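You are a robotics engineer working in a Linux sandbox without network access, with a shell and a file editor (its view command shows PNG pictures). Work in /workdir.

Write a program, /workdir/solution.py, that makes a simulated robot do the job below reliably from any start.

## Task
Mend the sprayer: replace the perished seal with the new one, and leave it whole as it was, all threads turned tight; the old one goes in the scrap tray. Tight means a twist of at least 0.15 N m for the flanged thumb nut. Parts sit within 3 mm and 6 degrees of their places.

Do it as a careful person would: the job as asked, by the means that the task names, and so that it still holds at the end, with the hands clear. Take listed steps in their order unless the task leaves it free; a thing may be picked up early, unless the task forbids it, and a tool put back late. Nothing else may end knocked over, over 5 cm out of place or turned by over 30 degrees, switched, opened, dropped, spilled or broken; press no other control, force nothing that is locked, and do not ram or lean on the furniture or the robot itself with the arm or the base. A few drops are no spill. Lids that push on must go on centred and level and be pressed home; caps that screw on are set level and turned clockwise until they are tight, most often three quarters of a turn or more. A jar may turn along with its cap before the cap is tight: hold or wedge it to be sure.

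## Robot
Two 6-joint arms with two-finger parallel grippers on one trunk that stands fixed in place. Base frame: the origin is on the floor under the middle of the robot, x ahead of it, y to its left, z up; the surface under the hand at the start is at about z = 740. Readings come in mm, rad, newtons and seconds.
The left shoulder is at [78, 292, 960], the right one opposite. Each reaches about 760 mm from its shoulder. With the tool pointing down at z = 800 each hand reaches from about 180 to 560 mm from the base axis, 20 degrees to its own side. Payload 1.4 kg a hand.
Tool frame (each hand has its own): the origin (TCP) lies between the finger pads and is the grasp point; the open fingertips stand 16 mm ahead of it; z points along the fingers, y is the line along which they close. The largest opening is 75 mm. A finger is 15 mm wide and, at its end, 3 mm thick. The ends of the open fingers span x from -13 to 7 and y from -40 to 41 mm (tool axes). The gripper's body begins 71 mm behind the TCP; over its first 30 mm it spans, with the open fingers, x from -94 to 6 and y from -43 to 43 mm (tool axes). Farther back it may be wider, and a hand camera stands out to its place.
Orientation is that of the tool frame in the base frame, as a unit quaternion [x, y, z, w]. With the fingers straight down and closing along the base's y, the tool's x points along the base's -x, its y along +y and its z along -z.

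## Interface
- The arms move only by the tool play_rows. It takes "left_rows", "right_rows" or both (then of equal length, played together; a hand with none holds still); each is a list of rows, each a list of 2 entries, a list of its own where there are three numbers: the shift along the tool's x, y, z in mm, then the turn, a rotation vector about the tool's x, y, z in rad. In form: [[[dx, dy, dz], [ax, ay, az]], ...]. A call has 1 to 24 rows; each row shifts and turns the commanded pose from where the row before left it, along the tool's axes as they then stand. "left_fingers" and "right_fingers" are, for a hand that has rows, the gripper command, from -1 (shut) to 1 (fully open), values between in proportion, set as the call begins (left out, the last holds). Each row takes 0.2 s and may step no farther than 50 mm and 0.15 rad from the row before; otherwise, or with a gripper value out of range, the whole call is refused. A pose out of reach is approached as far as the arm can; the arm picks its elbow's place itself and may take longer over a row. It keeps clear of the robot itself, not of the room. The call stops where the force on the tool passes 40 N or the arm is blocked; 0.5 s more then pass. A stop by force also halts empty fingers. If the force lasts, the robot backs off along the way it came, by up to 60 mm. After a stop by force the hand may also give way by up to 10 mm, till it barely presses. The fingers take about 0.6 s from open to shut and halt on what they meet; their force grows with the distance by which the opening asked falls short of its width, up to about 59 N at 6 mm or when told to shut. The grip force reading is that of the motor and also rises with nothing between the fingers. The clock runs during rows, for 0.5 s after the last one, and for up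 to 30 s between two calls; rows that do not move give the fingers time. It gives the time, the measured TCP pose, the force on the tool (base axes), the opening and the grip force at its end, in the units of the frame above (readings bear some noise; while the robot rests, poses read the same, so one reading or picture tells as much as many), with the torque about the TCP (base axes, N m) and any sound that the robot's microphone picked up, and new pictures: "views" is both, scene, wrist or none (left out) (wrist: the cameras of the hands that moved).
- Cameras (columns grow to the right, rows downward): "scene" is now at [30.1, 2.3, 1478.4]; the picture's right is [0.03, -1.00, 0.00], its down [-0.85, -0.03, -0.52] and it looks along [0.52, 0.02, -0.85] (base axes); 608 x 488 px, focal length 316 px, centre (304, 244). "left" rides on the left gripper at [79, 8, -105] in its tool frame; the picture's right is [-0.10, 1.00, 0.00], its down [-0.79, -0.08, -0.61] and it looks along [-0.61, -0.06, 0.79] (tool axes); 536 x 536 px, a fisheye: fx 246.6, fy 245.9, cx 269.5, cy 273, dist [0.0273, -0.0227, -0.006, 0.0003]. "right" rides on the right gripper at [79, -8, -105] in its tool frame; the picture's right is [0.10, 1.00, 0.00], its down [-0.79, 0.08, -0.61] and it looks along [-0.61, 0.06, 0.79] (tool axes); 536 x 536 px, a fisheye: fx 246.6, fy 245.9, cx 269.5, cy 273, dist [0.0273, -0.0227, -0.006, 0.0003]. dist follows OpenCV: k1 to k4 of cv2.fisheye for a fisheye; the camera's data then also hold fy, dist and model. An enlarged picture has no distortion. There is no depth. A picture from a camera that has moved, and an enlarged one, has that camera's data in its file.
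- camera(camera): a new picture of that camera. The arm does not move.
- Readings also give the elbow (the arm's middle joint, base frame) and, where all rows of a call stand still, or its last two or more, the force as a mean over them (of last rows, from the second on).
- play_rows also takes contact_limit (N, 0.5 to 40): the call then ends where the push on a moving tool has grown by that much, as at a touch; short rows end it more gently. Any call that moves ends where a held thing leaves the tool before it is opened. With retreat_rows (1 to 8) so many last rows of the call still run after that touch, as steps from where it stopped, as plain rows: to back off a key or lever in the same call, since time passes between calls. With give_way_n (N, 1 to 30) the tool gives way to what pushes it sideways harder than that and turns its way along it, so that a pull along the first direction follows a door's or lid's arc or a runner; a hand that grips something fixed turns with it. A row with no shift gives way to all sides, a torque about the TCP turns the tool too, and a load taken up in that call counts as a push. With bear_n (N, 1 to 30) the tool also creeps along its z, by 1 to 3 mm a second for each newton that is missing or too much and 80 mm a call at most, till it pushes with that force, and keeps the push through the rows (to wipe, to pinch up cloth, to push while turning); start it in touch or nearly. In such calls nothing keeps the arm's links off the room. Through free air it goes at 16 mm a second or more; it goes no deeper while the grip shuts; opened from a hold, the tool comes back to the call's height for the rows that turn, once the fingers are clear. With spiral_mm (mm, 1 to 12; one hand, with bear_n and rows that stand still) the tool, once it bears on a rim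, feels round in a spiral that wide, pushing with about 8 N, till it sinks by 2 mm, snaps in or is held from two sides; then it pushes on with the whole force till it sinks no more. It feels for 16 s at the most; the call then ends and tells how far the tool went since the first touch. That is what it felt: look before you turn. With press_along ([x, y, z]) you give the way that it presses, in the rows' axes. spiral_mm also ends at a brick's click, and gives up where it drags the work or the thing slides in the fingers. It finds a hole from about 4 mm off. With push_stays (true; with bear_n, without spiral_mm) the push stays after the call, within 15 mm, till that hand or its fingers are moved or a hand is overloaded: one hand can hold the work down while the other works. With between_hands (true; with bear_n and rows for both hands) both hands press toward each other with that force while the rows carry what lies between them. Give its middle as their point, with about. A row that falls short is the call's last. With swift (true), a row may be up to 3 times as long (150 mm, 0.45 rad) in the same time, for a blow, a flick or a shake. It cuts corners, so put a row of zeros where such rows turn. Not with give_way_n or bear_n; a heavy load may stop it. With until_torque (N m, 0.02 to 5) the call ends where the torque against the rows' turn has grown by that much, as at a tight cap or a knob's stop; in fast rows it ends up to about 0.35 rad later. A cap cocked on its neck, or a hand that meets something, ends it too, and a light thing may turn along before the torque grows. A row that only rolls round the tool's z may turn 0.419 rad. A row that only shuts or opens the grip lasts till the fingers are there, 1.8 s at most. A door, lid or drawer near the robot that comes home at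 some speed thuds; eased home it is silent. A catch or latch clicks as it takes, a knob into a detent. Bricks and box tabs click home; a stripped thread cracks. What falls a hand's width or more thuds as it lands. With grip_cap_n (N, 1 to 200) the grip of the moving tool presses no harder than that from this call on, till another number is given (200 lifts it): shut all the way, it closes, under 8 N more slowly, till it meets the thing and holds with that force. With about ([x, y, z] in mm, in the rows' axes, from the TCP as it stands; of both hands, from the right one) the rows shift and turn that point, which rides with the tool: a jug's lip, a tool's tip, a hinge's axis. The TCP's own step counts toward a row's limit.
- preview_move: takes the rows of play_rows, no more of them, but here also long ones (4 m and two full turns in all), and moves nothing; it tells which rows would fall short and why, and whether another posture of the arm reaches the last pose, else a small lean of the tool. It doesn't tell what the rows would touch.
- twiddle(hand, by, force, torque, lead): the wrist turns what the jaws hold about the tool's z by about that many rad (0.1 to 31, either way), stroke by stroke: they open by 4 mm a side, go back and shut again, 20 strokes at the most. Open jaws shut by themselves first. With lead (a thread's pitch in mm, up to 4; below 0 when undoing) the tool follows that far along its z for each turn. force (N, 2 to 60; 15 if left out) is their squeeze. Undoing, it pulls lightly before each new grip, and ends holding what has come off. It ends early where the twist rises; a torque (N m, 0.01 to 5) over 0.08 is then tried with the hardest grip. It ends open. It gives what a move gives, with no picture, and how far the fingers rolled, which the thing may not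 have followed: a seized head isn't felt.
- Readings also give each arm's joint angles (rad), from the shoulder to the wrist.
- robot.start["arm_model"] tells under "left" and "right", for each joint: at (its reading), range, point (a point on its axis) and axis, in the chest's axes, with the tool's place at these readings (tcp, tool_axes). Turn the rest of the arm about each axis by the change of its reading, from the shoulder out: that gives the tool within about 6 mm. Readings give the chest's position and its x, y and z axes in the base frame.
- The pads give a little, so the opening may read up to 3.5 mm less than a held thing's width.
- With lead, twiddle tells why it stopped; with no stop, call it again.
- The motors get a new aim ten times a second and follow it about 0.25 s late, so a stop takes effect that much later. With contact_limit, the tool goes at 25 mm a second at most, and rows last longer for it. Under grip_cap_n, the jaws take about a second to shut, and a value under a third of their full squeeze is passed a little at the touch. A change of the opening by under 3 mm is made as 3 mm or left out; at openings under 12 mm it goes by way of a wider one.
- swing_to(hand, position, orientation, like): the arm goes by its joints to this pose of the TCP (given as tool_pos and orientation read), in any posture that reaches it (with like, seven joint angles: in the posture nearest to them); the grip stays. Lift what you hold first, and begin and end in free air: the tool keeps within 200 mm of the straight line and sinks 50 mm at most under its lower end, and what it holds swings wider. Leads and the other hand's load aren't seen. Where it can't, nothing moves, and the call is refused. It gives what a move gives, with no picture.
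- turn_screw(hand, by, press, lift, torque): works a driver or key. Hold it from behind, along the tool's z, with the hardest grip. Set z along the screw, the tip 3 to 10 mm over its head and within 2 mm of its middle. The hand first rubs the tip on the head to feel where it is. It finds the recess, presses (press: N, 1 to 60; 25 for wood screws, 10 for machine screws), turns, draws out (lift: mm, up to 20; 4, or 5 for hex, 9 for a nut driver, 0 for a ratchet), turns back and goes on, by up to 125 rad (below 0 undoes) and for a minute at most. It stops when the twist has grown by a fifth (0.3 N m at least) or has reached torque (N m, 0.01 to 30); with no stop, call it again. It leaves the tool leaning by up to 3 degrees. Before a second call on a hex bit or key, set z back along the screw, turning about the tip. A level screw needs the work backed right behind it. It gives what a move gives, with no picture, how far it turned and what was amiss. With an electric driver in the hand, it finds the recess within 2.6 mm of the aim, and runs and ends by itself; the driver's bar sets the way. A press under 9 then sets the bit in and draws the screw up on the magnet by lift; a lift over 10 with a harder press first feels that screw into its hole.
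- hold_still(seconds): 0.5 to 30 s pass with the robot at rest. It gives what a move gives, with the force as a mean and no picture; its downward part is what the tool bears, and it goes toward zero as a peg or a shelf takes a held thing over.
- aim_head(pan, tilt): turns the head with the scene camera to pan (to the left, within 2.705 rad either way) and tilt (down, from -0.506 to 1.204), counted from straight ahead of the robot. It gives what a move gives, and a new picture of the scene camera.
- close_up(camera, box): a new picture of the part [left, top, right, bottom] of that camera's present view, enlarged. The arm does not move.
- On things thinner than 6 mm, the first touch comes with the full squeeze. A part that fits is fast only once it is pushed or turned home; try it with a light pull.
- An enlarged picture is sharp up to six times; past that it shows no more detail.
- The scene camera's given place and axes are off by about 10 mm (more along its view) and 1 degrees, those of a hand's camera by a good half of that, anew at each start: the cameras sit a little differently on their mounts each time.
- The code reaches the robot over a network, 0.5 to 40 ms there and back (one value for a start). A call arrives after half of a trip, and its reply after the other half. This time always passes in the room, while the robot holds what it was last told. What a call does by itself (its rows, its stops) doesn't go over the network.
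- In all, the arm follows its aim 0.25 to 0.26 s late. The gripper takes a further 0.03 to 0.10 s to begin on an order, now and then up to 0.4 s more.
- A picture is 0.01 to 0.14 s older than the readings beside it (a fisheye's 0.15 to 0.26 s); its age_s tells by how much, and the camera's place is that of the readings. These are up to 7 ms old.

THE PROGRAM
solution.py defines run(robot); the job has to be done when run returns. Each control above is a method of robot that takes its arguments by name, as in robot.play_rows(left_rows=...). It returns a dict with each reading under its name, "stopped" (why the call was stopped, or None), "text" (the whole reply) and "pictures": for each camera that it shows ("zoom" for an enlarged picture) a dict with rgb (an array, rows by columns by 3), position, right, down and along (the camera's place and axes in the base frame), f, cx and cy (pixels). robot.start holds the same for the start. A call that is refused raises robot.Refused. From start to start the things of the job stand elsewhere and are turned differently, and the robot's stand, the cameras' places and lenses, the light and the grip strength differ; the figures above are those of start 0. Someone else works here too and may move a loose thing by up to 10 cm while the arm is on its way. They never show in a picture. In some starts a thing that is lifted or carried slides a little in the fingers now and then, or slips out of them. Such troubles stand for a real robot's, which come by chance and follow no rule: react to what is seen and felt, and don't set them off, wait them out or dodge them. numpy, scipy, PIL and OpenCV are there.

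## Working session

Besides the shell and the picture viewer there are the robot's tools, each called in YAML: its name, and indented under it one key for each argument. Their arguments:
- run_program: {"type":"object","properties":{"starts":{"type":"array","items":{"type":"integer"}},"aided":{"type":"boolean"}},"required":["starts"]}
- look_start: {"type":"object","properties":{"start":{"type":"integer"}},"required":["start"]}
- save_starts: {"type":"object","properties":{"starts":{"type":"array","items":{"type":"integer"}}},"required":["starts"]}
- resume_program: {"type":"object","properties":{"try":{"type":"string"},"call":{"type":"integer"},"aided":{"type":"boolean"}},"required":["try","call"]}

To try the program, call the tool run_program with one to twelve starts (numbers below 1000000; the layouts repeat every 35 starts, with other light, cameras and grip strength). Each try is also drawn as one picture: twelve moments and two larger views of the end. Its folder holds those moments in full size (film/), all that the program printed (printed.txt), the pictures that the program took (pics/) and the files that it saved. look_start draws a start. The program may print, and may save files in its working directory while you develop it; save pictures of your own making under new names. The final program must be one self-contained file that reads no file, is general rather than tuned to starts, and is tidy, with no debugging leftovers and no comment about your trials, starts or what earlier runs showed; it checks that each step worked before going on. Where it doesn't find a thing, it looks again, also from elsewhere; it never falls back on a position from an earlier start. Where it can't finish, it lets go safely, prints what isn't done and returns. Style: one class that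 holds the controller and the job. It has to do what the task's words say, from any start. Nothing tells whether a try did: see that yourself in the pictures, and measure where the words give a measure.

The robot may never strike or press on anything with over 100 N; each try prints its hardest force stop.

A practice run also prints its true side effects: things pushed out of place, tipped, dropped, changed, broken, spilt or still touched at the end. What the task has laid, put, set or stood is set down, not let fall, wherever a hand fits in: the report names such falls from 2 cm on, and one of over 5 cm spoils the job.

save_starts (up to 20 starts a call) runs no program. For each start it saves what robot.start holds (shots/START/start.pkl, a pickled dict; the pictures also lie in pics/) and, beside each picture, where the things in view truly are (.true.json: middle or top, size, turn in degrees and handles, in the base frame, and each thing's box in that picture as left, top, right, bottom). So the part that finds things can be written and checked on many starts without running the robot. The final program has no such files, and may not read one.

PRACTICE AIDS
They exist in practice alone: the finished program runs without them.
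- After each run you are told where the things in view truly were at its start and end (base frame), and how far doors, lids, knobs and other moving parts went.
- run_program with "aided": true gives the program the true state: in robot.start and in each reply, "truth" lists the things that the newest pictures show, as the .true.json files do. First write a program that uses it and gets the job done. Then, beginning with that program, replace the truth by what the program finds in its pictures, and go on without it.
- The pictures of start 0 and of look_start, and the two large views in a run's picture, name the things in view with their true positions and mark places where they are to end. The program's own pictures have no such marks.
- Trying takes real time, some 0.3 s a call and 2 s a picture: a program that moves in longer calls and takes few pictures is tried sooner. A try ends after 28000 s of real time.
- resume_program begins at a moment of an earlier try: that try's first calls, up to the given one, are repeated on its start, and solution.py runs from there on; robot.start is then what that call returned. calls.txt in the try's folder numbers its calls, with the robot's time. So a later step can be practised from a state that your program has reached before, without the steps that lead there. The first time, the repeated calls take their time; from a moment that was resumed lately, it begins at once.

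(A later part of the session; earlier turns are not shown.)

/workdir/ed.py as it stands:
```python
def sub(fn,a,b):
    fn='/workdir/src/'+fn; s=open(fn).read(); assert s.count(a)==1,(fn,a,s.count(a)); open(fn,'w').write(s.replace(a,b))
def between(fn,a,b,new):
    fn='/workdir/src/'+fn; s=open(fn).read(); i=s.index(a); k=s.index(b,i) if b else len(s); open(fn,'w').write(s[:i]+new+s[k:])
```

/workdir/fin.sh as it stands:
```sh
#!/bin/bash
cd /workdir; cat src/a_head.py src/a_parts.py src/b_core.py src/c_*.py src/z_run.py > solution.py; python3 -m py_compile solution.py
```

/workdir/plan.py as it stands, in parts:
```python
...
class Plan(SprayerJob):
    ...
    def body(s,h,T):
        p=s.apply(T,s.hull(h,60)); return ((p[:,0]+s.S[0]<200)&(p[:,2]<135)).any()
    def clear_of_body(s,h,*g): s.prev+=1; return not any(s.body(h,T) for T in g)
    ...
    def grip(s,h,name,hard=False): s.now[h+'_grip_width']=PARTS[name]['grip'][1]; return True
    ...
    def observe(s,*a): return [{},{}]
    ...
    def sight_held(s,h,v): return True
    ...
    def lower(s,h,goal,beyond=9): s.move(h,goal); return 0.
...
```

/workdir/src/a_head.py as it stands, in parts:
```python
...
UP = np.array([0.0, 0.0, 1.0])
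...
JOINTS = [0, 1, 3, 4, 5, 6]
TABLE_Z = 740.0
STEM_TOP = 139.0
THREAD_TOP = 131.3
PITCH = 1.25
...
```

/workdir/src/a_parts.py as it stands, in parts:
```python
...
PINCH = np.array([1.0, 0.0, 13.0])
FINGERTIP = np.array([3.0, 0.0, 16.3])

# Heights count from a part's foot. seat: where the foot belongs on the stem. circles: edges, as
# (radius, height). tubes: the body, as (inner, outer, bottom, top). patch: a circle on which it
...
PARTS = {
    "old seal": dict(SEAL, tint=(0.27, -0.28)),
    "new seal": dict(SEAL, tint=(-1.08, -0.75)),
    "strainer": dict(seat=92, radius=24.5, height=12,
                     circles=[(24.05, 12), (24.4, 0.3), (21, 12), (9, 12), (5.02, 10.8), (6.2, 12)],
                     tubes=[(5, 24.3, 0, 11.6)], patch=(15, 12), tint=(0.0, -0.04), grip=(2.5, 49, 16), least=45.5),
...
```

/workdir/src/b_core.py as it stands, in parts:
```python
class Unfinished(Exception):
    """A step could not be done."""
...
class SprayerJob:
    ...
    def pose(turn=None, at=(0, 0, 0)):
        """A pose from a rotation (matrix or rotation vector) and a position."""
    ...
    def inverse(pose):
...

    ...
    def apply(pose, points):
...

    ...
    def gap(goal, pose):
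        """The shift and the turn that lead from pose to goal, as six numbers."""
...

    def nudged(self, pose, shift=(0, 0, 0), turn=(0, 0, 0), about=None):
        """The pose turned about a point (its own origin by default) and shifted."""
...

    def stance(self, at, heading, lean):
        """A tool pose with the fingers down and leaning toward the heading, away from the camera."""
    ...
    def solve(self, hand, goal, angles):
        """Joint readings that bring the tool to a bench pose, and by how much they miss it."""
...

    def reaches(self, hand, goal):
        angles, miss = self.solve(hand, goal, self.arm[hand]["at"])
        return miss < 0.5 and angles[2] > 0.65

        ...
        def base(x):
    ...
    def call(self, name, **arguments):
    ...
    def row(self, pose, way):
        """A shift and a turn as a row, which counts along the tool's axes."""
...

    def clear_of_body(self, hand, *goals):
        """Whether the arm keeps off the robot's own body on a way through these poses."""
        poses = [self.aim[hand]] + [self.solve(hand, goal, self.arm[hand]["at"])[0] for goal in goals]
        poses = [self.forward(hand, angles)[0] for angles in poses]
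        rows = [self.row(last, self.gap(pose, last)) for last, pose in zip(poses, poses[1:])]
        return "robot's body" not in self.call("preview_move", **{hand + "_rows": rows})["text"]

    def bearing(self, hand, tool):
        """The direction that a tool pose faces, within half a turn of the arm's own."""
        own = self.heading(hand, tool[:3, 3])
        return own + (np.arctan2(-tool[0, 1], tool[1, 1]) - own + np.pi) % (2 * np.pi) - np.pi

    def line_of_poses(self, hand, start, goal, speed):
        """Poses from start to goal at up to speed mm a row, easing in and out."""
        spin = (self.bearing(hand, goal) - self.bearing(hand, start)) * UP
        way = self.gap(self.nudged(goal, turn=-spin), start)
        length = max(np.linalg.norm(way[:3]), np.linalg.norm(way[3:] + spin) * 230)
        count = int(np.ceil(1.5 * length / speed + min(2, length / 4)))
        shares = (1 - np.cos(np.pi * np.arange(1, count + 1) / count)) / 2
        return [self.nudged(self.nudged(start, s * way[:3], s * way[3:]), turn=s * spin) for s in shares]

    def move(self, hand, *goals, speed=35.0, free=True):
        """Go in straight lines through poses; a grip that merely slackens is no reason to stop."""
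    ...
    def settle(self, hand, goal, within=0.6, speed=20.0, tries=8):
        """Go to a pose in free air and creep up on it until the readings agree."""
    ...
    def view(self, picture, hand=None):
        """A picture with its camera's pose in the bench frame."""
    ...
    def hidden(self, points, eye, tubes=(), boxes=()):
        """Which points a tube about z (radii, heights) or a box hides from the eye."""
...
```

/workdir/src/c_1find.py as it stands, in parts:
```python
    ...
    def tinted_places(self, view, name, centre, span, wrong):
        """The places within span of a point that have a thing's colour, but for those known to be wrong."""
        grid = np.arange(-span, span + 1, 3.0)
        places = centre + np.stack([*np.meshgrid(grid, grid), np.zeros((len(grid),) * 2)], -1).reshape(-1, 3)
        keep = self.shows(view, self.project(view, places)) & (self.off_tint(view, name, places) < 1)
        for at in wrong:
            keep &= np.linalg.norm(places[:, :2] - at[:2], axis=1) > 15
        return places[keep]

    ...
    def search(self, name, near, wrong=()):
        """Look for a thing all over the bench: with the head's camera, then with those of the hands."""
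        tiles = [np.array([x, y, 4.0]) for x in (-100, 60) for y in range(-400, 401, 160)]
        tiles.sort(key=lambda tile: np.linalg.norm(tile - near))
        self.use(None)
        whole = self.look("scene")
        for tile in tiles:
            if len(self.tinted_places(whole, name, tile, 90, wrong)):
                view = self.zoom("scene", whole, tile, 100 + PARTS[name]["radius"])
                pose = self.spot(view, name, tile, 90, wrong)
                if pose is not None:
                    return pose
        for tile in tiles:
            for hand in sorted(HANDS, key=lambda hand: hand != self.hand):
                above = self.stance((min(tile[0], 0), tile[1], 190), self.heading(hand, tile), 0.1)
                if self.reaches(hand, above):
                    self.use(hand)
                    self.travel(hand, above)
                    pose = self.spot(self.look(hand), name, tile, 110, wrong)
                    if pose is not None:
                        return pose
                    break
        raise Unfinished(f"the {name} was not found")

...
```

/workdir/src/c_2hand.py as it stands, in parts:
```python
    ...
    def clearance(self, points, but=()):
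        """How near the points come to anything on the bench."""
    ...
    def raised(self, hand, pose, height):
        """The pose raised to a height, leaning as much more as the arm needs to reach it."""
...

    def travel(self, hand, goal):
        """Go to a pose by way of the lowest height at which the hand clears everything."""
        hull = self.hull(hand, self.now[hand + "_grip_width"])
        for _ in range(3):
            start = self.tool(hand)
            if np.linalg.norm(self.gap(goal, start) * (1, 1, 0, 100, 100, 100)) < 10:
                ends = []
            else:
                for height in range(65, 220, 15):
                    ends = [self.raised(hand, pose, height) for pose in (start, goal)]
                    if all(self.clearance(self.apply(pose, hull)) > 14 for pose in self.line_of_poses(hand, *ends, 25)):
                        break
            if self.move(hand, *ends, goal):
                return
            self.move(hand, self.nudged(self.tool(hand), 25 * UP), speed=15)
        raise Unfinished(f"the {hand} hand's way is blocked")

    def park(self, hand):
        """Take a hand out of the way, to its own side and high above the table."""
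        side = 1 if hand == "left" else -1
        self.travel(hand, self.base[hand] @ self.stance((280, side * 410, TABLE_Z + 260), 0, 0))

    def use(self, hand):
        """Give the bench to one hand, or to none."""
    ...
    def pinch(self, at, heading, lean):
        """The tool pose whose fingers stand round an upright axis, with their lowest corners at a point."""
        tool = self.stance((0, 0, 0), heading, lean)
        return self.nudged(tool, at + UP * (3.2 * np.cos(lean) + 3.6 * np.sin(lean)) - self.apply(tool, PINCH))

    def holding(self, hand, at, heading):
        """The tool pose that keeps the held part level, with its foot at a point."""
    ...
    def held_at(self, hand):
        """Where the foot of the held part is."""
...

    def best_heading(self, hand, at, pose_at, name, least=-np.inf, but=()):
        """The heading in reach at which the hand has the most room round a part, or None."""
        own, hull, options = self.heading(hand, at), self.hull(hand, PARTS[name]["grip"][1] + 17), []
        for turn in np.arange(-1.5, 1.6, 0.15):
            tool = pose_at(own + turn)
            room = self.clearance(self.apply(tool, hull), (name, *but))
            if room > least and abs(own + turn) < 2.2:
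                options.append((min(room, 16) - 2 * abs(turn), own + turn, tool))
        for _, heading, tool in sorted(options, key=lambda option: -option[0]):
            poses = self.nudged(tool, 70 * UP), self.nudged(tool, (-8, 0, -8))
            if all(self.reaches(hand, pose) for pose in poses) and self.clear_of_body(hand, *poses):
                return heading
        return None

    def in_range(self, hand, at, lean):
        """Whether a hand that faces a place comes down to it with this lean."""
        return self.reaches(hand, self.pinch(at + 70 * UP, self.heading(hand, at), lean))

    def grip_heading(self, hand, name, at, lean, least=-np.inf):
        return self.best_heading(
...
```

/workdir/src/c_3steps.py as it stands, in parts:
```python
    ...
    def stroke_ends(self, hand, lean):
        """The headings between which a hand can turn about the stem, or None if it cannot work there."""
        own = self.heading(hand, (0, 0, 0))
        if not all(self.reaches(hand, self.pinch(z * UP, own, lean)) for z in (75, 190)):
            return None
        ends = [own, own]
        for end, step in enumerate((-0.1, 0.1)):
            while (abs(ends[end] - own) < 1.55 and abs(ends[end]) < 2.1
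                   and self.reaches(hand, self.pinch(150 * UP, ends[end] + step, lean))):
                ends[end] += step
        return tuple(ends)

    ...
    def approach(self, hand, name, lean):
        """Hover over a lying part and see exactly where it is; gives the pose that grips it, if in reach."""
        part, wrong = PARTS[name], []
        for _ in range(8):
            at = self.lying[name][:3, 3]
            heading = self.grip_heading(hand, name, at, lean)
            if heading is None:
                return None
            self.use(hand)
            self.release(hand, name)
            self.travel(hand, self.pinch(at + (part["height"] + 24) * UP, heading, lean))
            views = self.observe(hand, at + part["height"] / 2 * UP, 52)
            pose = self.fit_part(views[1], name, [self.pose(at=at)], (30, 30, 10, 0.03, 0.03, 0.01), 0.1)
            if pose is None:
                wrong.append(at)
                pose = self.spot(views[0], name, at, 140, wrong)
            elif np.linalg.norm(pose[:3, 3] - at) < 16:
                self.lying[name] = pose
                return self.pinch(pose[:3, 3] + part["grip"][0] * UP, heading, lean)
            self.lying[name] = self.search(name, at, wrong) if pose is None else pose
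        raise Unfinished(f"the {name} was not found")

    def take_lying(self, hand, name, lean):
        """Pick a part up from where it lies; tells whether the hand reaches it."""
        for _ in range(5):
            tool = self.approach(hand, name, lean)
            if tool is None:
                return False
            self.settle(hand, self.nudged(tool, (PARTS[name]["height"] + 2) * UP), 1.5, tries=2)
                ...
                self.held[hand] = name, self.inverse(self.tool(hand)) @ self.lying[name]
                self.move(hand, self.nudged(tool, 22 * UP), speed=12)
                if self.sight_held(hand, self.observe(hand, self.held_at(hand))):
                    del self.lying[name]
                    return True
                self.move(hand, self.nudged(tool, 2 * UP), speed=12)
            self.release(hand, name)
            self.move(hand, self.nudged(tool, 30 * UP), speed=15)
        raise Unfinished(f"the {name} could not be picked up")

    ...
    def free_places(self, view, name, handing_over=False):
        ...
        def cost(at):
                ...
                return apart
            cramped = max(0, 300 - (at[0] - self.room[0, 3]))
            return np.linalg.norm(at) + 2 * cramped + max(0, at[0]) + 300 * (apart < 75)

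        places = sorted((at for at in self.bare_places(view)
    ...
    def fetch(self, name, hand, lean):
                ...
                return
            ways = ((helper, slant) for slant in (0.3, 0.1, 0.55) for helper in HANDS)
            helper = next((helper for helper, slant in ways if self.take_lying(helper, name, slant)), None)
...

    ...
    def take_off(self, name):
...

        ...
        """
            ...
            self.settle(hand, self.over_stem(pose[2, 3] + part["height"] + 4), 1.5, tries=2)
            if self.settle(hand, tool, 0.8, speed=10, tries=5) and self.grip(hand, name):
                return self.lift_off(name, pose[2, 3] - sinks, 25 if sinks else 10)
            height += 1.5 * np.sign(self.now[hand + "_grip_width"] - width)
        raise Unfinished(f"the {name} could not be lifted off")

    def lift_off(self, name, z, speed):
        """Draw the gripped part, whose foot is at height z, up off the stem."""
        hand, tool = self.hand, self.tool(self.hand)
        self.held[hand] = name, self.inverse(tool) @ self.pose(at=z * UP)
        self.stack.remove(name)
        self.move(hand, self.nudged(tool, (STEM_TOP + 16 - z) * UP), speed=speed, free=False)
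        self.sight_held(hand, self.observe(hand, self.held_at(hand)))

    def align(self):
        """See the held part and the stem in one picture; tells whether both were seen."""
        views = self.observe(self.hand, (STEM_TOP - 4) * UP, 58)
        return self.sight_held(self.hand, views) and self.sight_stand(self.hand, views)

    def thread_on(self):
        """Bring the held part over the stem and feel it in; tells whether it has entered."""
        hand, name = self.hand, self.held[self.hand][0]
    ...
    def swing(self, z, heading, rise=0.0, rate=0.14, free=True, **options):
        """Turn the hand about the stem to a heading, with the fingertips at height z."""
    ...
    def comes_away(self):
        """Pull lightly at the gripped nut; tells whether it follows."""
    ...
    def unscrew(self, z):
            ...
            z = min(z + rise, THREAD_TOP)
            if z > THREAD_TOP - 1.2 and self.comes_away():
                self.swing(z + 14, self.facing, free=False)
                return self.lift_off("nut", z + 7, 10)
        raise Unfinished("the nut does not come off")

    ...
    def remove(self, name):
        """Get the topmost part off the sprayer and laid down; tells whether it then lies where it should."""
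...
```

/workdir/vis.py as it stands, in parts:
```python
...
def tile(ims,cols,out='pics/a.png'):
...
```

```bash
cd /workdir && python3 - <<'E'
from ed import *
# --- constants
sub('a_head.py','TABLE_Z = 740.0\n','TABLE_Z = 740.0\nPLATFORM_X = 180.0\n')
sub('a_head.py','FINGERTIP = np.array([3.0, 0.0, 16.3])\n','FINGERTIP = np.array([3.0, 0.0, 16.3])\nCAMERA = np.array([79.0, 0.0, -105.0])\n')
# --- motion
sub('b_core.py','count = int(np.ceil(1.5 * length / speed + min(2, length / 4)))','count = int(1.5 * length / speed + min(2, length / 4)) + 1')
between('b_core.py','    def clear_of_body(self','    def bearing(','''    def clear_of_body(self, hand, *goals):
        """Whether the arm keeps off the robot's own body on a way through these poses."""
        angles = [self.aim[hand]] + [self.solve(hand, goal, self.arm[hand]["at"])[0] for goal in goals]
        poses = [self.forward(hand, each)[0] for each in angles]
        rows = [self.row(last, self.gap(pose, last)) for last, pose in zip(poses, poses[1:])]
        return "robot's body" not in self.call("preview_move", **{hand + "_rows": rows})["text"]

''')
sub('b_core.py','''    def reaches(self, hand, goal):''','''    def ahead(self, hand, at):
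        """How far a point lies ahead of the platform that the arms stand on."""
        return self.apply(self.inverse(self.base[hand]), at)[0] - PLATFORM_X

    def reaches(self, hand, goal):''')
between('c_2hand.py','    def travel(self','    def park(','''    def travel(self, hand, goal):
        """Go to a pose by way of the lowest height at which the hand clears everything."""
        hull = self.hull(hand, self.now[hand + "_grip_width"])
        for _ in range(3):
            start, ends = self.tool(hand), []
            if np.linalg.norm(self.gap(goal, start) * (1, 1, 0, 100, 100, 100)) > 10:
                for height in range(65, 220, 15):
                    ends = [self.raised(hand, pose, height) for pose in (start, goal)]
                    path = self.line_of_poses(hand, *ends, 25)
                    if (all(self.clearance(self.apply(pose, hull)) > 14 for pose in path)
                            and self.clear_of_body(hand, *ends)):
                        break
            if self.move(hand, *ends, goal):
                return
            self.move(hand, self.nudged(self.tool(hand), 25 * UP), speed=15)
        raise Unfinished(f"the {hand} hand's way is blocked")

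    def lookout(self, hand, pose):
        """The pose, moved ahead and up as far as the camera needs to see past the robot's platform."""
        short = max(0, -self.ahead(hand, self.apply(pose, CAMERA)))
        return self.nudged(pose, short * (self.room[:3, 0] + UP))

''')
sub('c_2hand.py','''        return self.nudged(tool, at + UP * (3.2 * np.cos(lean) + 3.6 * np.sin(lean)) - self.apply(tool, PINCH))
''','''        corner = 3.2 * np.cos(lean) + max(3.6 * np.sin(lean), -5.5 * np.sin(lean))
        return self.nudged(tool, at + corner * UP - self.apply(tool, PINCH))
''')
between('c_2hand.py','    def best_heading(self','    def in_range(','''    def best_heading(self, hand, at, pose_at, name, least=-np.inf, but=()):
        """The heading in reach at which the hand has the most room round a part, or None."""
        opening = PARTS[name]["grip"][1] + 17
        own, hull, options = self.heading(hand, at), self.hull(hand, opening), []
        for turn in np.arange(-1.5, 1.6, 0.15):
            tool = pose_at(own + turn)
            room = self.clearance(self.apply(tool, hull), (name, *but))
            if room > least and abs(own + turn) < 2.2:
                options.append((min(room, 16) - 2 * abs(turn), own + turn, tool))
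        forward, wider = self.room[:3, 0], max(0, opening - self.now[hand + "_grip_width"]) / 2
        for _, heading, tool in sorted(options, key=lambda option: -option[0]):
            spare = 10 + wider * abs(tool[:3, 1] @ forward)
            poses = self.nudged(tool, 70 * UP), self.nudged(tool, -spare * forward - 8 * UP)
            aloft = (self.raised(hand, pose, 170) for pose in (self.tool(hand), tool))
            if all(self.reaches(hand, pose) for pose in poses) and self.clear_of_body(hand, *aloft, *poses):
                return heading
        return None

''')
# --- search
sub('c_1find.py','''        for at in wrong:
''','''        keep &= ~self.hidden(places + 5 * UP, view["eye"], [(-1, 26, 0, 110)])
        for at in wrong:
''')
sub('c_1find.py','''        tiles = [np.array([x, y, 4.0]) for x in (-100, 60) for y in range(-400, 401, 160)]
''','''        nearest = 70 - self.ahead(self.hand, np.zeros(3))
        tiles = [np.array([max(x, nearest), y, 4.0]) for x in (-260, -100, 60) for y in range(-400, 401, 160)]
''')
sub('c_1find.py','''                above = self.stance((min(tile[0], 0), tile[1], 190), self.heading(hand, tile), 0.1)
''','''                above = self.lookout(hand, self.stance((min(tile[0], 0), tile[1], 190), self.heading(hand, tile), 0.1))
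''')
# --- steps
sub('c_3steps.py','''        for end, step in enumerate((-0.1, 0.1)):
''','''        for end, (step, z) in enumerate(((-0.1, 150), (0.1, 165))):
''')
sub('c_3steps.py','self.pinch(150 * UP, ends[end] + step, lean)','self.pinch(z * UP, ends[end] + step, lean)')
sub('c_3steps.py','''            self.travel(hand, self.pinch(at + (part["height"] + 24) * UP, heading, lean))
''','''            self.travel(hand, self.lookout(hand, self.pinch(at + (part["height"] + 24) * UP, heading, lean)))
''')
sub('c_3steps.py','''                self.move(hand, self.nudged(tool, 22 * UP), speed=12)
''','''                lifted = self.nudged(tool, 22 * UP)
                self.move(hand, lifted, self.lookout(hand, lifted), speed=12)
''')
sub('c_3steps.py','''                self.move(hand, self.nudged(tool, 2 * UP), speed=12)
''','''                self.move(hand, lifted, self.nudged(tool, 2 * UP), speed=12)
''')
sub('c_3steps.py','''            cramped = max(0, 300 - (at[0] - self.room[0, 3]))
            return np.linalg.norm(at) + 2 * cramped + max(0, at[0]) + 300 * (apart < 75)
''','''            cramped = max(0, 140 - self.ahead(self.hand, at)) + max(0, at[0] - 20)
            return np.linalg.norm(at) + 4 * cramped + 300 * (apart < 75)
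''')
sub('c_3steps.py','for slant in (0.3, 0.1, 0.55) for','for slant in (0.3, 0.0, 0.55, -0.2) for')
sub('c_3steps.py','''            if self.settle(hand, tool, 0.8, speed=10, tries=5) and self.grip(hand, name):
                return self.lift_off(name, pose[2, 3] - sinks, 25 if sinks else 10)
            height += 1.5 * np.sign(self.now[hand + "_grip_width"] - width)
''','''            if not (self.settle(hand, tool, 0.8, speed=10, tries=5) and self.grip(hand, name)):
                height += 1.5 * np.sign(self.now[hand + "_grip_width"] - width)
            elif self.lift_off(name, pose[2, 3] - sinks, 25 if sinks else 10):
                return
''')
between('c_3steps.py','    def lift_off(self','    def align(','''    def lift_off(self, name, z, speed):
        """Draw the gripped part, whose foot is at height z, up; tells whether it has come clear of the stem."""
        hand, tool = self.hand, self.tool(self.hand)
        self.held[hand] = name, self.inverse(tool) @ self.pose(at=z * UP)
        self.stack.remove(name)
        self.move(hand, self.nudged(tool, (STEM_TOP + 16 - z) * UP), speed=speed, free=False)
        self.sight_held(hand, self.observe(hand, self.held_at(hand)))
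        if self.held_at(hand)[2] > STEM_TOP + 3:
            return True
        self.lower(hand, self.holding(hand, z * UP, self.bearing(hand, tool)), 0)
        self.stack.append(name)
        self.held[hand] = None
        return False

''')
sub('c_3steps.py','''            if z > THREAD_TOP - 1.2 and self.comes_away():
                self.swing(z + 14, self.facing, free=False)
                return self.lift_off("nut", z + 7, 10)
''','''            if z > THREAD_TOP - 1.2 and self.comes_away() and self.lift_off("nut", z + 6, 10):
                self.swing(STEM_TOP + 23, self.facing)
                return
''')
E
sed -i 's/return ((p\[:,0\]+s.S\[0\]<200)&(p\[:,2\]<135)).any()/return ((p[:,0]+s.S[0]<172)\&(p[:,2]<103)).any()/; s/s.hull(h,60)/s.hull(h,s.now[h+"_grip_width"])/; s/s.lift_off(.nut.,z,10)/assert s.lift_off("nut",z,10)/' plan.py; sed -i 's/s.grip(s.hand,.nut.); assert/s.grip(s.hand,"nut"); assert/' plan.py; (timeout 560 python3 plan.py 1 $(seq 0 2 34) > /tmp/p1 2>&1 &  timeout 560 python3 plan.py 1 $(seq 1 2 34) > /tmp/p2 2>&1; wait); sort -n /tmp/p1 /tmp/p2 | sed 's/ new^.*nut^/ ..nut^/' | cut -c1-330
```

```text
                                                                  ~~~~~~~~~~^^^^^^^^^^^^
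                                                                  ~~~~~~~~~~^^^^^^^^^^^^
                                                                 ~~~~~~~~~~~~~~~~^^^^^^
                                                                 ~~~~~~~~~~~~~~~~^^^^^^
         ~~~~~~^^
         ~~~~~~^^
    def take_off(s,name): s.log.append(f'v{s.hand[0]}{s.lean}'); super().take_off(name)
    def take_off(s,name): s.log.append(f'v{s.hand[0]}{s.lean}'); super().take_off(name)
    s.move(s.hand,s.over_stem(z+7)); s.grip(s.hand,"nut"); assert s.lift_off("nut",z,10)
    s.move(s.hand,s.over_stem(z+7)); s.grip(s.hand,"nut"); assert s.lift_off("nut",z,10)
    try: j.mend()
    try: j.mend()
  File "/workdir/plan.py", line 52, in unscrew
  File "/workdir/plan.py", line 52, in unscrew
  File "/workdir/plan.py", line 55, in take_off
  File "/workdir/plan.py", line 55, in take_off
  File "/workdir/plan.py", line 60, in <module>
  File "/workdir/plan.py", line 60, in <module>
  File "sol", line 1162, in take_off
  File "sol", line 1162, in take_off
  File "sol", line 1300, in remove
  File "sol", line 1300, in remove
  File "sol", line 1324, in persist
  File "sol", line 1324, in persist
  File "sol", line 1356, in mend
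  File "sol", line 1356, in mend
AssertionError
AssertionError
Traceback (most recent call last):
Traceback (most recent call last):Traceback (most recent call last):
  File "<stdin>", line 4, in <module>
  File "/workdir/ed.py", line 2, in sub
    fn='/workdir/src/'+fn; s=open(fn).read(); assert s.count(a)==1,(fn,a,s.count(a)); open(fn,'w').write(s.replace(a,b))
                                                     ^^^^^^^^^^^^^
AssertionError: ('/workdir/src/a_head.py', 'FINGERTIP = np.array([3.0, 0.0, 16.3])\n', 0)
```

```bash
cd /workdir && grep -n "FINGERTIP\|PLATFORM_X" src/a_*.py && python3 - <<'E'
from ed import *
sub('a_parts.py','FINGERTIP = np.array([3.0, 0.0, 16.3])\n','FINGERTIP = np.array([3.0, 0.0, 16.3])\nCAMERA = np.array([79.0, 0.0, -105.0])\n')
# --- motion
sub('b_core.py','count = int(np.ceil(1.5 * length / speed + min(2, length / 4)))','count = int(1.5 * length / speed + min(2, length / 4)) + 1')
sub('b_core.py','''    def reaches(self, hand, goal):''','''    def ahead(self, hand, at):
        """How far a point lies ahead of the platform that the arms stand on."""
        return self.apply(self.inverse(self.base[hand]), at)[0] - PLATFORM_X

    def reaches(self, hand, goal):''')
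between('c_2hand.py','    def travel(self','    def park(','''    def travel(self, hand, goal):
        """Go to a pose by way of the lowest height at which the hand clears everything."""
        hull = self.hull(hand, self.now[hand + "_grip_width"])
        for _ in range(3):
            start, ends = self.tool(hand), []
            if np.linalg.norm(self.gap(goal, start) * (1, 1, 0, 100, 100, 100)) > 10:
                for height in range(65, 220, 15):
                    ends = [self.raised(hand, pose, height) for pose in (start, goal)]
                    path = self.line_of_poses(hand, *ends, 25)
                    if (all(self.clearance(self.apply(pose, hull)) > 14 for pose in path)
                            and self.clear_of_body(hand, *ends)):
                        break
            if self.move(hand, *ends, goal):
                return
            self.move(hand, self.nudged(self.tool(hand), 25 * UP), speed=15)
        raise Unfinished(f"the {hand} hand's way is blocked")

    def lookout(self, hand, pose):
        """The pose, moved ahead and up as far as the camera needs to see past the robot's platform."""
        short = max(0, -self.ahead(hand, self.apply(pose, CAMERA)))
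        return self.nudged(pose, short * (self.room[:3, 0] + UP))

''')
sub('c_2hand.py','''        return self.nudged(tool, at + UP * (3.2 * np.cos(lean) + 3.6 * np.sin(lean)) - self.apply(tool, PINCH))
''','''        corner = 3.2 * np.cos(lean) + max(3.6 * np.sin(lean), -5.5 * np.sin(lean))
        return self.nudged(tool, at + corner * UP - self.apply(tool, PINCH))
''')
between('c_2hand.py','    def best_heading(self','    def in_range(','''    def best_heading(self, hand, at, pose_at, name, least=-np.inf, but=()):
        """The heading in reach at which the hand has the most room round a part, or None."""
        opening = PARTS[name]["grip"][1] + 17
        own, hull, options = self.heading(hand, at), self.hull(hand, opening), []
        for turn in np.arange(-1.5, 1.6, 0.15):
            tool = pose_at(own + turn)
            room = self.clearance(self.apply(tool, hull), (name, *but))
            if room > least and abs(own + turn) < 2.2:
                options.append((min(room, 16) - 2 * abs(turn), own + turn, tool))
        forward, wider = self.room[:3, 0], max(0, opening - self.now[hand + "_grip_width"]) / 2
        for _, heading, tool in sorted(options, key=lambda option: -option[0]):
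            spare = 10 + wider * abs(tool[:3, 1] @ forward)
            poses = self.nudged(tool, 70 * UP), self.nudged(tool, -spare * forward - 8 * UP)
            aloft = (self.raised(hand, pose, 170) for pose in (self.tool(hand), tool))
            if all(self.reaches(hand, pose) for pose in poses) and self.clear_of_body(hand, *aloft, *poses):
                return heading
        return None

''')
# --- search
sub('c_1find.py','''        for at in wrong:
''','''        keep &= ~self.hidden(places + 5 * UP, view["eye"], [(-1, 26, 0, 110)])
        for at in wrong:
''')
sub('c_1find.py','''        tiles = [np.array([x, y, 4.0]) for x in (-100, 60) for y in range(-400, 401, 160)]
''','''        nearest = 70 - self.ahead(self.hand, np.zeros(3))
        tiles = [np.array([max(x, nearest), y, 4.0]) for x in (-260, -100, 60) for y in range(-400, 401, 160)]
''')
sub('c_1find.py','''                above = self.stance((min(tile[0], 0), tile[1], 190), self.heading(hand, tile), 0.1)
''','''                above = self.lookout(hand, self.stance((min(tile[0], 0), tile[1], 190), self.heading(hand, tile), 0.1))
''')
# --- steps
sub('c_3steps.py','''        for end, step in enumerate((-0.1, 0.1)):
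''','''        for end, (step, z) in enumerate(((-0.1, 150), (0.1, 165))):
''')
sub('c_3steps.py','self.pinch(150 * UP, ends[end] + step, lean)','self.pinch(z * UP, ends[end] + step, lean)')
sub('c_3steps.py','''            self.travel(hand, self.pinch(at + (part["height"] + 24) * UP, heading, lean))
''','''            self.travel(hand, self.lookout(hand, self.pinch(at + (part["height"] + 24) * UP, heading, lean)))
''')
sub('c_3steps.py','''                self.move(hand, self.nudged(tool, 22 * UP), speed=12)
''','''                lifted = self.nudged(tool, 22 * UP)
                self.move(hand, lifted, self.lookout(hand, lifted), speed=12)
''')
sub('c_3steps.py','''                self.move(hand, self.nudged(tool, 2 * UP), speed=12)
''','''                self.move(hand, lifted, self.nudged(tool, 2 * UP), speed=12)
''')
sub('c_3steps.py','''            cramped = max(0, 300 - (at[0] - self.room[0, 3]))
            return np.linalg.norm(at) + 2 * cramped + max(0, at[0]) + 300 * (apart < 75)
''','''            cramped = max(0, 140 - self.ahead(self.hand, at)) + max(0, at[0] - 20)
            return np.linalg.norm(at) + 4 * cramped + 300 * (apart < 75)
''')
sub('c_3steps.py','for slant in (0.3, 0.1, 0.55) for','for slant in (0.3, 0.0, 0.55, -0.2) for')
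sub('c_3steps.py','''            if self.settle(hand, tool, 0.8, speed=10, tries=5) and self.grip(hand, name):
                return self.lift_off(name, pose[2, 3] - sinks, 25 if sinks else 10)
            height += 1.5 * np.sign(self.now[hand + "_grip_width"] - width)
''','''            if not (self.settle(hand, tool, 0.8, speed=10, tries=5) and self.grip(hand, name)):
                height += 1.5 * np.sign(self.now[hand + "_grip_width"] - width)
            elif self.lift_off(name, pose[2, 3] - sinks, 25 if sinks else 10):
                return
''')
between('c_3steps.py','    def lift_off(self','    def align(','''    def lift_off(self, name, z, speed):
        """Draw the gripped part, whose foot is at height z, up; tells whether it has come clear of the stem."""
        hand, tool = self.hand, self.tool(self.hand)
        self.held[hand] = name, self.inverse(tool) @ self.pose(at=z * UP)
        self.stack.remove(name)
        self.move(hand, self.nudged(tool, (STEM_TOP + 16 - z) * UP), speed=speed, free=False)
        self.sight_held(hand, self.observe(hand, self.held_at(hand)))
        if self.held_at(hand)[2] > STEM_TOP + 3:
            return True
        self.lower(hand, self.holding(hand, z * UP, self.bearing(hand, tool)), 0)
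        self.stack.append(name)
        self.held[hand] = None
        return False

''')
sub('c_3steps.py','''            if z > THREAD_TOP - 1.2 and self.comes_away():
                self.swing(z + 14, self.facing, free=False)
                return self.lift_off("nut", z + 7, 10)
''','''            if z > THREAD_TOP - 1.2 and self.comes_away() and self.lift_off("nut", z + 6, 10):
                self.swing(STEM_TOP + 23, self.facing)
                return
''')
E
(timeout 560 python3 plan.py 1 $(seq 0 2 34) > /tmp/p1 2>&1 &  timeout 560 python3 plan.py 1 $(seq 1 2 34) > /tmp/p2 2>&1; wait); sort -n /tmp/p1 /tmp/p2 | sed 's/ new^.*nut^/ ..nut^/' | cut -c1-330
```

```text
src/a_head.py:18:PLATFORM_X = 180.0
src/a_parts.py:9:FINGERTIP = np.array([3.0, 0.0, 16.3])
0 [465. 111.] l 0.18 ho [-110.    0.    0.] prev 53 clear (12, '[-140. -149.   19.]') 5s vl0.18 nut:l[-110, -80, 0] vl0.18 rin:l[-60, -160, 0] vl0.18 fac:l[-100, 160, 8] vl0.18 str:l[-140, -150, 0] vl0.18 old:l[-110, 0, 0] old:r[0, -321, 4] ..nut^l0.18 
1 [365.  61.] l 0.18 ho [ -80. -170.    0.] prev 59 clear (10, '[ -60. -149.   19.]') 6s miss 4 [265.86 -56.33 280.95] vl0.18 nut:l[40, 140, 0] vl0.18 rin:l[10, 280, 8] vl0.18 fac:l[-60, 310, 8] vl0.18 str:l[-60, -150, 0] vr0.18 old:r[10, -285, 4] ..nut^l0.18 
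2 [515.  61.] l 0.45 ho [-110.  -20.    0.] prev 53 clear (11, '[-109.  -22.   19.]') 4s vl0.45 nut:l[-110, 60, 0] vl0.45 rin:l[-100, -100, 0] vl0.45 fac:l[-180, 10, 0] vl0.45 str:l[-60, -170, 0] vl0.45 old:l[-110, -20, 0] old:r[18, -295, 4] ..nut^l0.45 
3 [465. 111.] l 0.18 ho [-110.    0.    0.] prev 53 clear (12, '[ -69. -139.   71.]') 5s miss 4 [268.91 -50.48 279.03] vl0.18 nut:l[-110, -80, 0] vl0.18 rin:l[-120, 80, 0] vl0.18 fac:l[-70, -140, 0] vl0.18 str:l[-30, 160, 8] vl0.18 old:l[-110, 0, 0] old:r[-15, -256, 4] ..nut^l0.18 
4 [365.  11.] l 0.18 ho [-90. 120.   0.] prev 55 clear (14, '[-38.  51. 173.]') 6s vl0.18 nut:l[-90, -120, 0] vl0.18 rin:l[0, 210, 8] vl0.18 fac:l[-50, 270, 8] vl0.18 str:l[-90, 120, 0] vr0.18 old:r[-45, -262, 4] ..nut^l0.18 
5 [465. -39.] r 0.27 ho [-110.    0.    0.] prev 47 clear (7, '[-110.  -82.   61.]') 5s vr0.27 nut:r[-110, -80, 0] vr0.27 rin:r[-110, 80, 0] vr0.27 fac:r[-120, -150, 0] vr0.27 str:r[50, -170, 0] vr0.27 old:r[-53, -264, 4] ..nut^r0.27 
6 [465.  61.] l 0.27 ho [-110.    0.    0.] prev 53 clear (11, '[ -72. -141.   52.]') 5s vl0.27 nut:l[-110, -80, 0] vl0.27 rin:l[-110, 80, 0] vl0.27 fac:l[-70, -140, 0] vl0.27 str:l[-150, -140, 0] vl0.27 old:l[-110, 0, 0] old:r[-13, -297, 4] ..nut^l0.27 
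7 [465. -39.] r 0.27 ho [-110.    0.    0.] prev 47 clear (3, '[-110.  -82.   61.]') 5s vr0.27 nut:r[-110, -80, 0] vr0.27 rin:r[-110, 80, 0] vr0.27 fac:r[-70, -140, 0] vr0.27 str:r[0, -180, 0] vr0.27 old:r[9, -319, 4] ..nut^r0.27 
8 [415. -39.] r 0.18 ho [-110.    0.    0.] prev 47 clear (6, '[ -41. -171.   52.]') 5s miss 7 [264.27  65.63 280.64] vr0.18 nut:r[-110, -80, 0] vr0.18 rin:r[-110, 80, 0] vr0.18 fac:r[-40, -170, 0] vr0.18 str:r[-110, -150, 0] vr0.18 old:r[-32, -316, 4] ..nut^r0.18 
9 [415. 111.] l 0.18 ho [-110.    0.    0.] prev 44 clear (9, '[-49. 215.  27.]') 4s vl0.18 nut:l[-100, -100, 0] vl0.18 rin:l[-120, 80, 0] vl0.18 fac:l[20, 230, 8] vl0.18 str:l[-70, 280, 8] vl0.36 old:l[-23, -237, 4] ..nut^l0.18 
10 [515. 111.] l 0.36 ho [-110.  -40.    0.] prev 53 clear (1, '[-111.   44.   61.]') 5s vl0.36 nut:l[-110, 40, 0] vl0.36 rin:l[-100, 110, 0] vl0.36 fac:l[-130, -120, 0] vl0.36 str:l[-180, 0, 0] vl0.36 old:l[-110, -40, 0] old:r[-60, -235, 4] ..nut^l0.36 
11 [365.  61.] l 0.18 ho [ -70. -190.    0.] prev 68 clear (13, '[ -4.  62. 171.]') 6s vl0.18 nut:l[-90, 120, 0] vl0.18 rin:l[-20, 250, 8] vl0.18 fac:l[-100, -100, 0] vl0.18 str:l[-20, 380, 0] vr0.18 old:r[48, -281, 4] ..nut^l0.18 
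12 [415.  61.] l 0.18 ho [-110.    0.    0.] prev 48 clear (13, '[ -90. -119.   26.]') 6s vl0.18 nut:l[-90, -120, 0] vl0.18 rin:l[-40, 170, 8] vl0.18 fac:l[-90, 230, 8] vl0.18 str:l[-50, 370, 0] vr0.45 old:r[-16, -242, 4] ..nut^l0.18 
13 [515. 111.] l 0.45 ho [-110.  -60.    0.] prev 53 clear (12, '[-110.  -62.   19.]') 4s vl0.45 nut:l[-110, 20, 0] vl0.45 rin:l[-100, 100, 0] vl0.45 fac:l[-70, -130, 0] vl0.45 str:l[-180, 0, 0] vl0.45 old:l[-110, -60, 0] old:r[49, -313, 4] ..nut^l0.45 
14 [365. 111.] l 0.18 ho [-100. -120.    0.] prev 60 clear (15, '[ -1. -56. 173.]') 5s vl0.18 nut:l[-90, 120, 0] vl0.18 rin:l[20, 270, 8] vl0.18 fac:l[-40, 320, 8] vl0.18 str:l[90, -120, 0] vl0.27 old:l[5, -230, 4] ..nut^l0.18 
15 [465. 111.] l 0.18 ho [-110.    0.    0.] prev 53 clear (11, '[ -69. -139.   79.]') 5s vl0.18 nut:l[-110, -80, 0] vl0.18 rin:l[-110, 80, 0] vl0.18 fac:l[-70, -140, 0] vl0.18 str:l[-100, 160, 0] vl0.18 old:l[-110, 0, 0] old:r[-26, -259, 4] ..nut^l0.18 
16 [365.  11.] l 0.18 ho [-100. -140.    0.] prev 80 clear (10, '[ -60. -149.   19.]') 6s vl0.18 nut:l[0, 360, 0] vl0.18 rin:l[0, 160, 8] vl0.18 fac:l[-80, 170, 8] vl0.18 str:l[-60, -150, 0] vr0.18 old:r[42, -293, 4] ..nut^l0.18 
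17 [415. 161.] l 0.18 ho [-110.  -20.    0.] prev 44 clear (12, '[ -40. -169.   30.]') 4s vl0.18 nut:l[-90, -120, 0] vl0.18 rin:l[-90, 120, 0] vl0.18 fac:l[-40, -170, 0] vl0.18 str:l[-110, -190, 0] vl0.45 old:l[12, -285, 4] ..nut^l0.18 
18 [365.  61.] l 0.18 ho [ -80. -190.    0.] prev 79 clear (12, '[-100.  101.   30.]') 5s vl0.18 nut:l[-100, -100, 0] vl0.18 rin:l[0, 260, 8] vl0.18 fac:l[-100, 100, 0] vl0.18 str:l[-60, 310, 8] vr0.27 old:r[17, -285, 4] ..nut^l0.18 
19 [415.  11.] l 0.18 ho [-110.    0.    0.] prev 48 clear (13, '[ -2.  53. 172.]') 6s vl0.18 nut:l[-90, -120, 0] vl0.18 rin:l[-30, 170, 8] vl0.18 fac:l[-110, 80, 0] vl0.18 str:l[-80, 230, 8] vr0.27 old:r[-6, -297, 4] ..nut^l0.18 
20 [465.  61.] l 0.18 ho [-110.    0.    0.] prev 47 clear (10, '[ -69. -139.   79.]') 5s vl0.18 nut:l[-110, -80, 0] vl0.18 rin:l[-110, 80, 0] vl0.18 fac:l[-70, -140, 0] vl0.18 str:l[-140, 150, 0] vr0.45 old:r[-50, -308, 4] ..nut^l0.18 
21 [515.  61.] l 0.45 ho [-110.    0.    0.] prev 53 clear (10, '[ -75. -141.   30.]') 4s miss 4 [266.51 -54.72 280.32] vl0.45 nut:l[-110, -80, 0] vl0.45 rin:l[-110, 80, 0] vl0.45 fac:l[-70, -140, 0] vl0.45 str:l[-180, -30, 0] vl0.45 old:l[-110, 0, 0] old:r[-25, -279, 4] ..nut^l0.45 
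22 [415. 111.] l 0.18 ho [-110.    0.    0.] prev 43 clear (9, '[ -81. -149.   26.]') 5s vl0.18 nut:l[-80, -150, 0] vl0.18 rin:l[0, 190, 8] vl0.18 fac:l[-80, 180, 8] vl0.18 str:l[-110, -80, 0] vl0.45 old:l[-6, -261, 4] ..nut^l0.18 
23 [515. 111.] l 0.27 ho [-110.  -40.    0.] prev 53 clear (2, '[-111.   42.   61.]') 5s vl0.27 nut:l[-110, 40, 0] vl0.27 rin:l[-100, 110, 0] vl0.27 fac:l[-70, -130, 0] vl0.27 str:l[-140, -110, 0] vl0.27 old:l[-110, -40, 0] old:r[42, -248, 4] ..nut^l0.27 
24 [465. 111.] l 0.18 ho [-110.    0.    0.] prev 53 clear (12, '[ -69. -139.   71.]') 5s miss 6 [262.64 -63.35 280.36] vl0.18 nut:l[-110, -80, 0] vl0.18 rin:l[-110, 80, 0] vl0.18 fac:l[-70, -140, 0] vl0.18 str:l[-30, 190, 8] vl0.18 old:l[-110, 0, 0] old:r[-12, -280, 4] ..nut^l0.18 
25 [415. 161.] l 0.18 ho [ -70. -190.    0.] prev 57 clear (9, '[-111.   81.   19.]') 4s vl0.18 nut:l[10, -180, 0] vl0.18 rin:l[-100, -120, 0] vl0.18 fac:l[-110, 0, 0] vl0.18 str:l[-110, 80, 0] vl0.45 old:l[-33, -311, 4] ..nut^l0.18 
26 [415. 111.] l 0.18 ho [-110.    0.    0.] prev 42 clear (12, '[-100.  -99.   30.]') 4s vl0.18 nut:l[-70, 130, 0] vl0.18 rin:l[10, 210, 8] vl0.18 fac:l[-100, -100, 0] vl0.18 str:l[-70, 230, 8] vl0.36 old:l[-3, -213, 4] ..nut^l0.18 
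27 [515.  61.] l 0.45 ho [-110.    0.    0.] prev 53 clear (13, '[-109.   -2.   19.]') 4s vl0.45 nut:l[-110, -80, 0] vl0.45 rin:l[-20, 160, 8] vl0.45 fac:l[-160, 60, 0] vl0.45 str:l[-180, -30, 0] vl0.45 old:l[-110, 0, 0] old:r[-50, -230, 4] ..nut^l0.45 
28 [415. 111.] l 0.18 ho [-110.    0.    0.] prev 48 clear (9, '[ -51. -179.   30.]') 5s vl0.18 nut:l[-90, -120, 0] vl0.18 rin:l[-100, 100, 0] vl0.18 fac:l[-50, -180, 0] vl0.18 str:l[-20, 220, 8] vr0.45 old:r[40, -260, 4] ..nut^l0.18 
29 [515.  61.] l 0.45 ho [-110.    0.    0.] prev 53 clear (12, '[-111.   -2.   19.]') 4s vl0.45 nut:l[-110, -80, 0] vl0.45 rin:l[-110, 80, 0] vl0.45 fac:l[-90, -150, 0] vl0.45 str:l[-180, -30, 0] vl0.45 old:l[-110, 0, 0] old:r[19, -228, 4] ..nut^l0.45 
30 [515.  61.] l 0.45 ho [-110.    0.    0.] prev 53 clear (12, '[-111.   -2.   19.]') 4s vl0.45 nut:l[-110, -80, 0] vl0.45 rin:l[-110, 80, 0] vl0.45 fac:l[-180, -30, 0] vl0.45 str:l[-180, 50, 0] vl0.45 old:l[-110, 0, 0] old:r[-8, -220, 4] ..nut^l0.45 
31 [415.  11.] l 0.18 ho [-110.    0.    0.] prev 48 clear (15, '[ -90. -119.   26.]') 6s vl0.18 nut:l[-90, -120, 0] vl0.18 rin:l[0, 170, 8] vl0.18 fac:l[-20, 370, 0] vl0.18 str:l[-100, 360, 0] vr0.27 old:r[-39, -275, 4] ..nut^l0.18 
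32 [465. 161.] l 0.18 ho [-130.  -40.    0.] prev 53 clear (9, '[-111.   39.   96.]') 5s vl0.18 nut:l[-110, 40, 0] vl0.18 rin:l[-100, -110, 0] vl0.18 fac:l[-100, 110, 0] vl0.18 str:l[-40, -170, 0] vl0.18 old:l[-130, -40, 0] old:r[-29, -314, 4] ..nut^l0.18 
33 [515.  61.] l 0.45 ho [-110.    0.    0.] prev 53 clear (10, '[ -75. -141.   30.]') 5s vl0.45 nut:l[-110, -80, 0] vl0.45 rin:l[-110, 80, 0] vl0.45 fac:l[-70, -140, 0] vl0.45 str:l[-180, -30, 0] vl0.45 old:l[-110, 0, 0] old:r[23, -235, 4] ..nut^l0.45 
34 [465. 161.] l 0.18 ho [-130.  -40.    0.] prev 53 clear (9, '[-111.   39.   96.]') 5s vl0.18 nut:l[-110, 40, 0] vl0.18 rin:l[-100, -110, 0] vl0.18 fac:l[-100, 110, 0] vl0.18 str:l[-40, -170, 0] vl0.18 old:l[-130, -40, 0] old:r[23, -315, 4] ..nut^l0.18 
```

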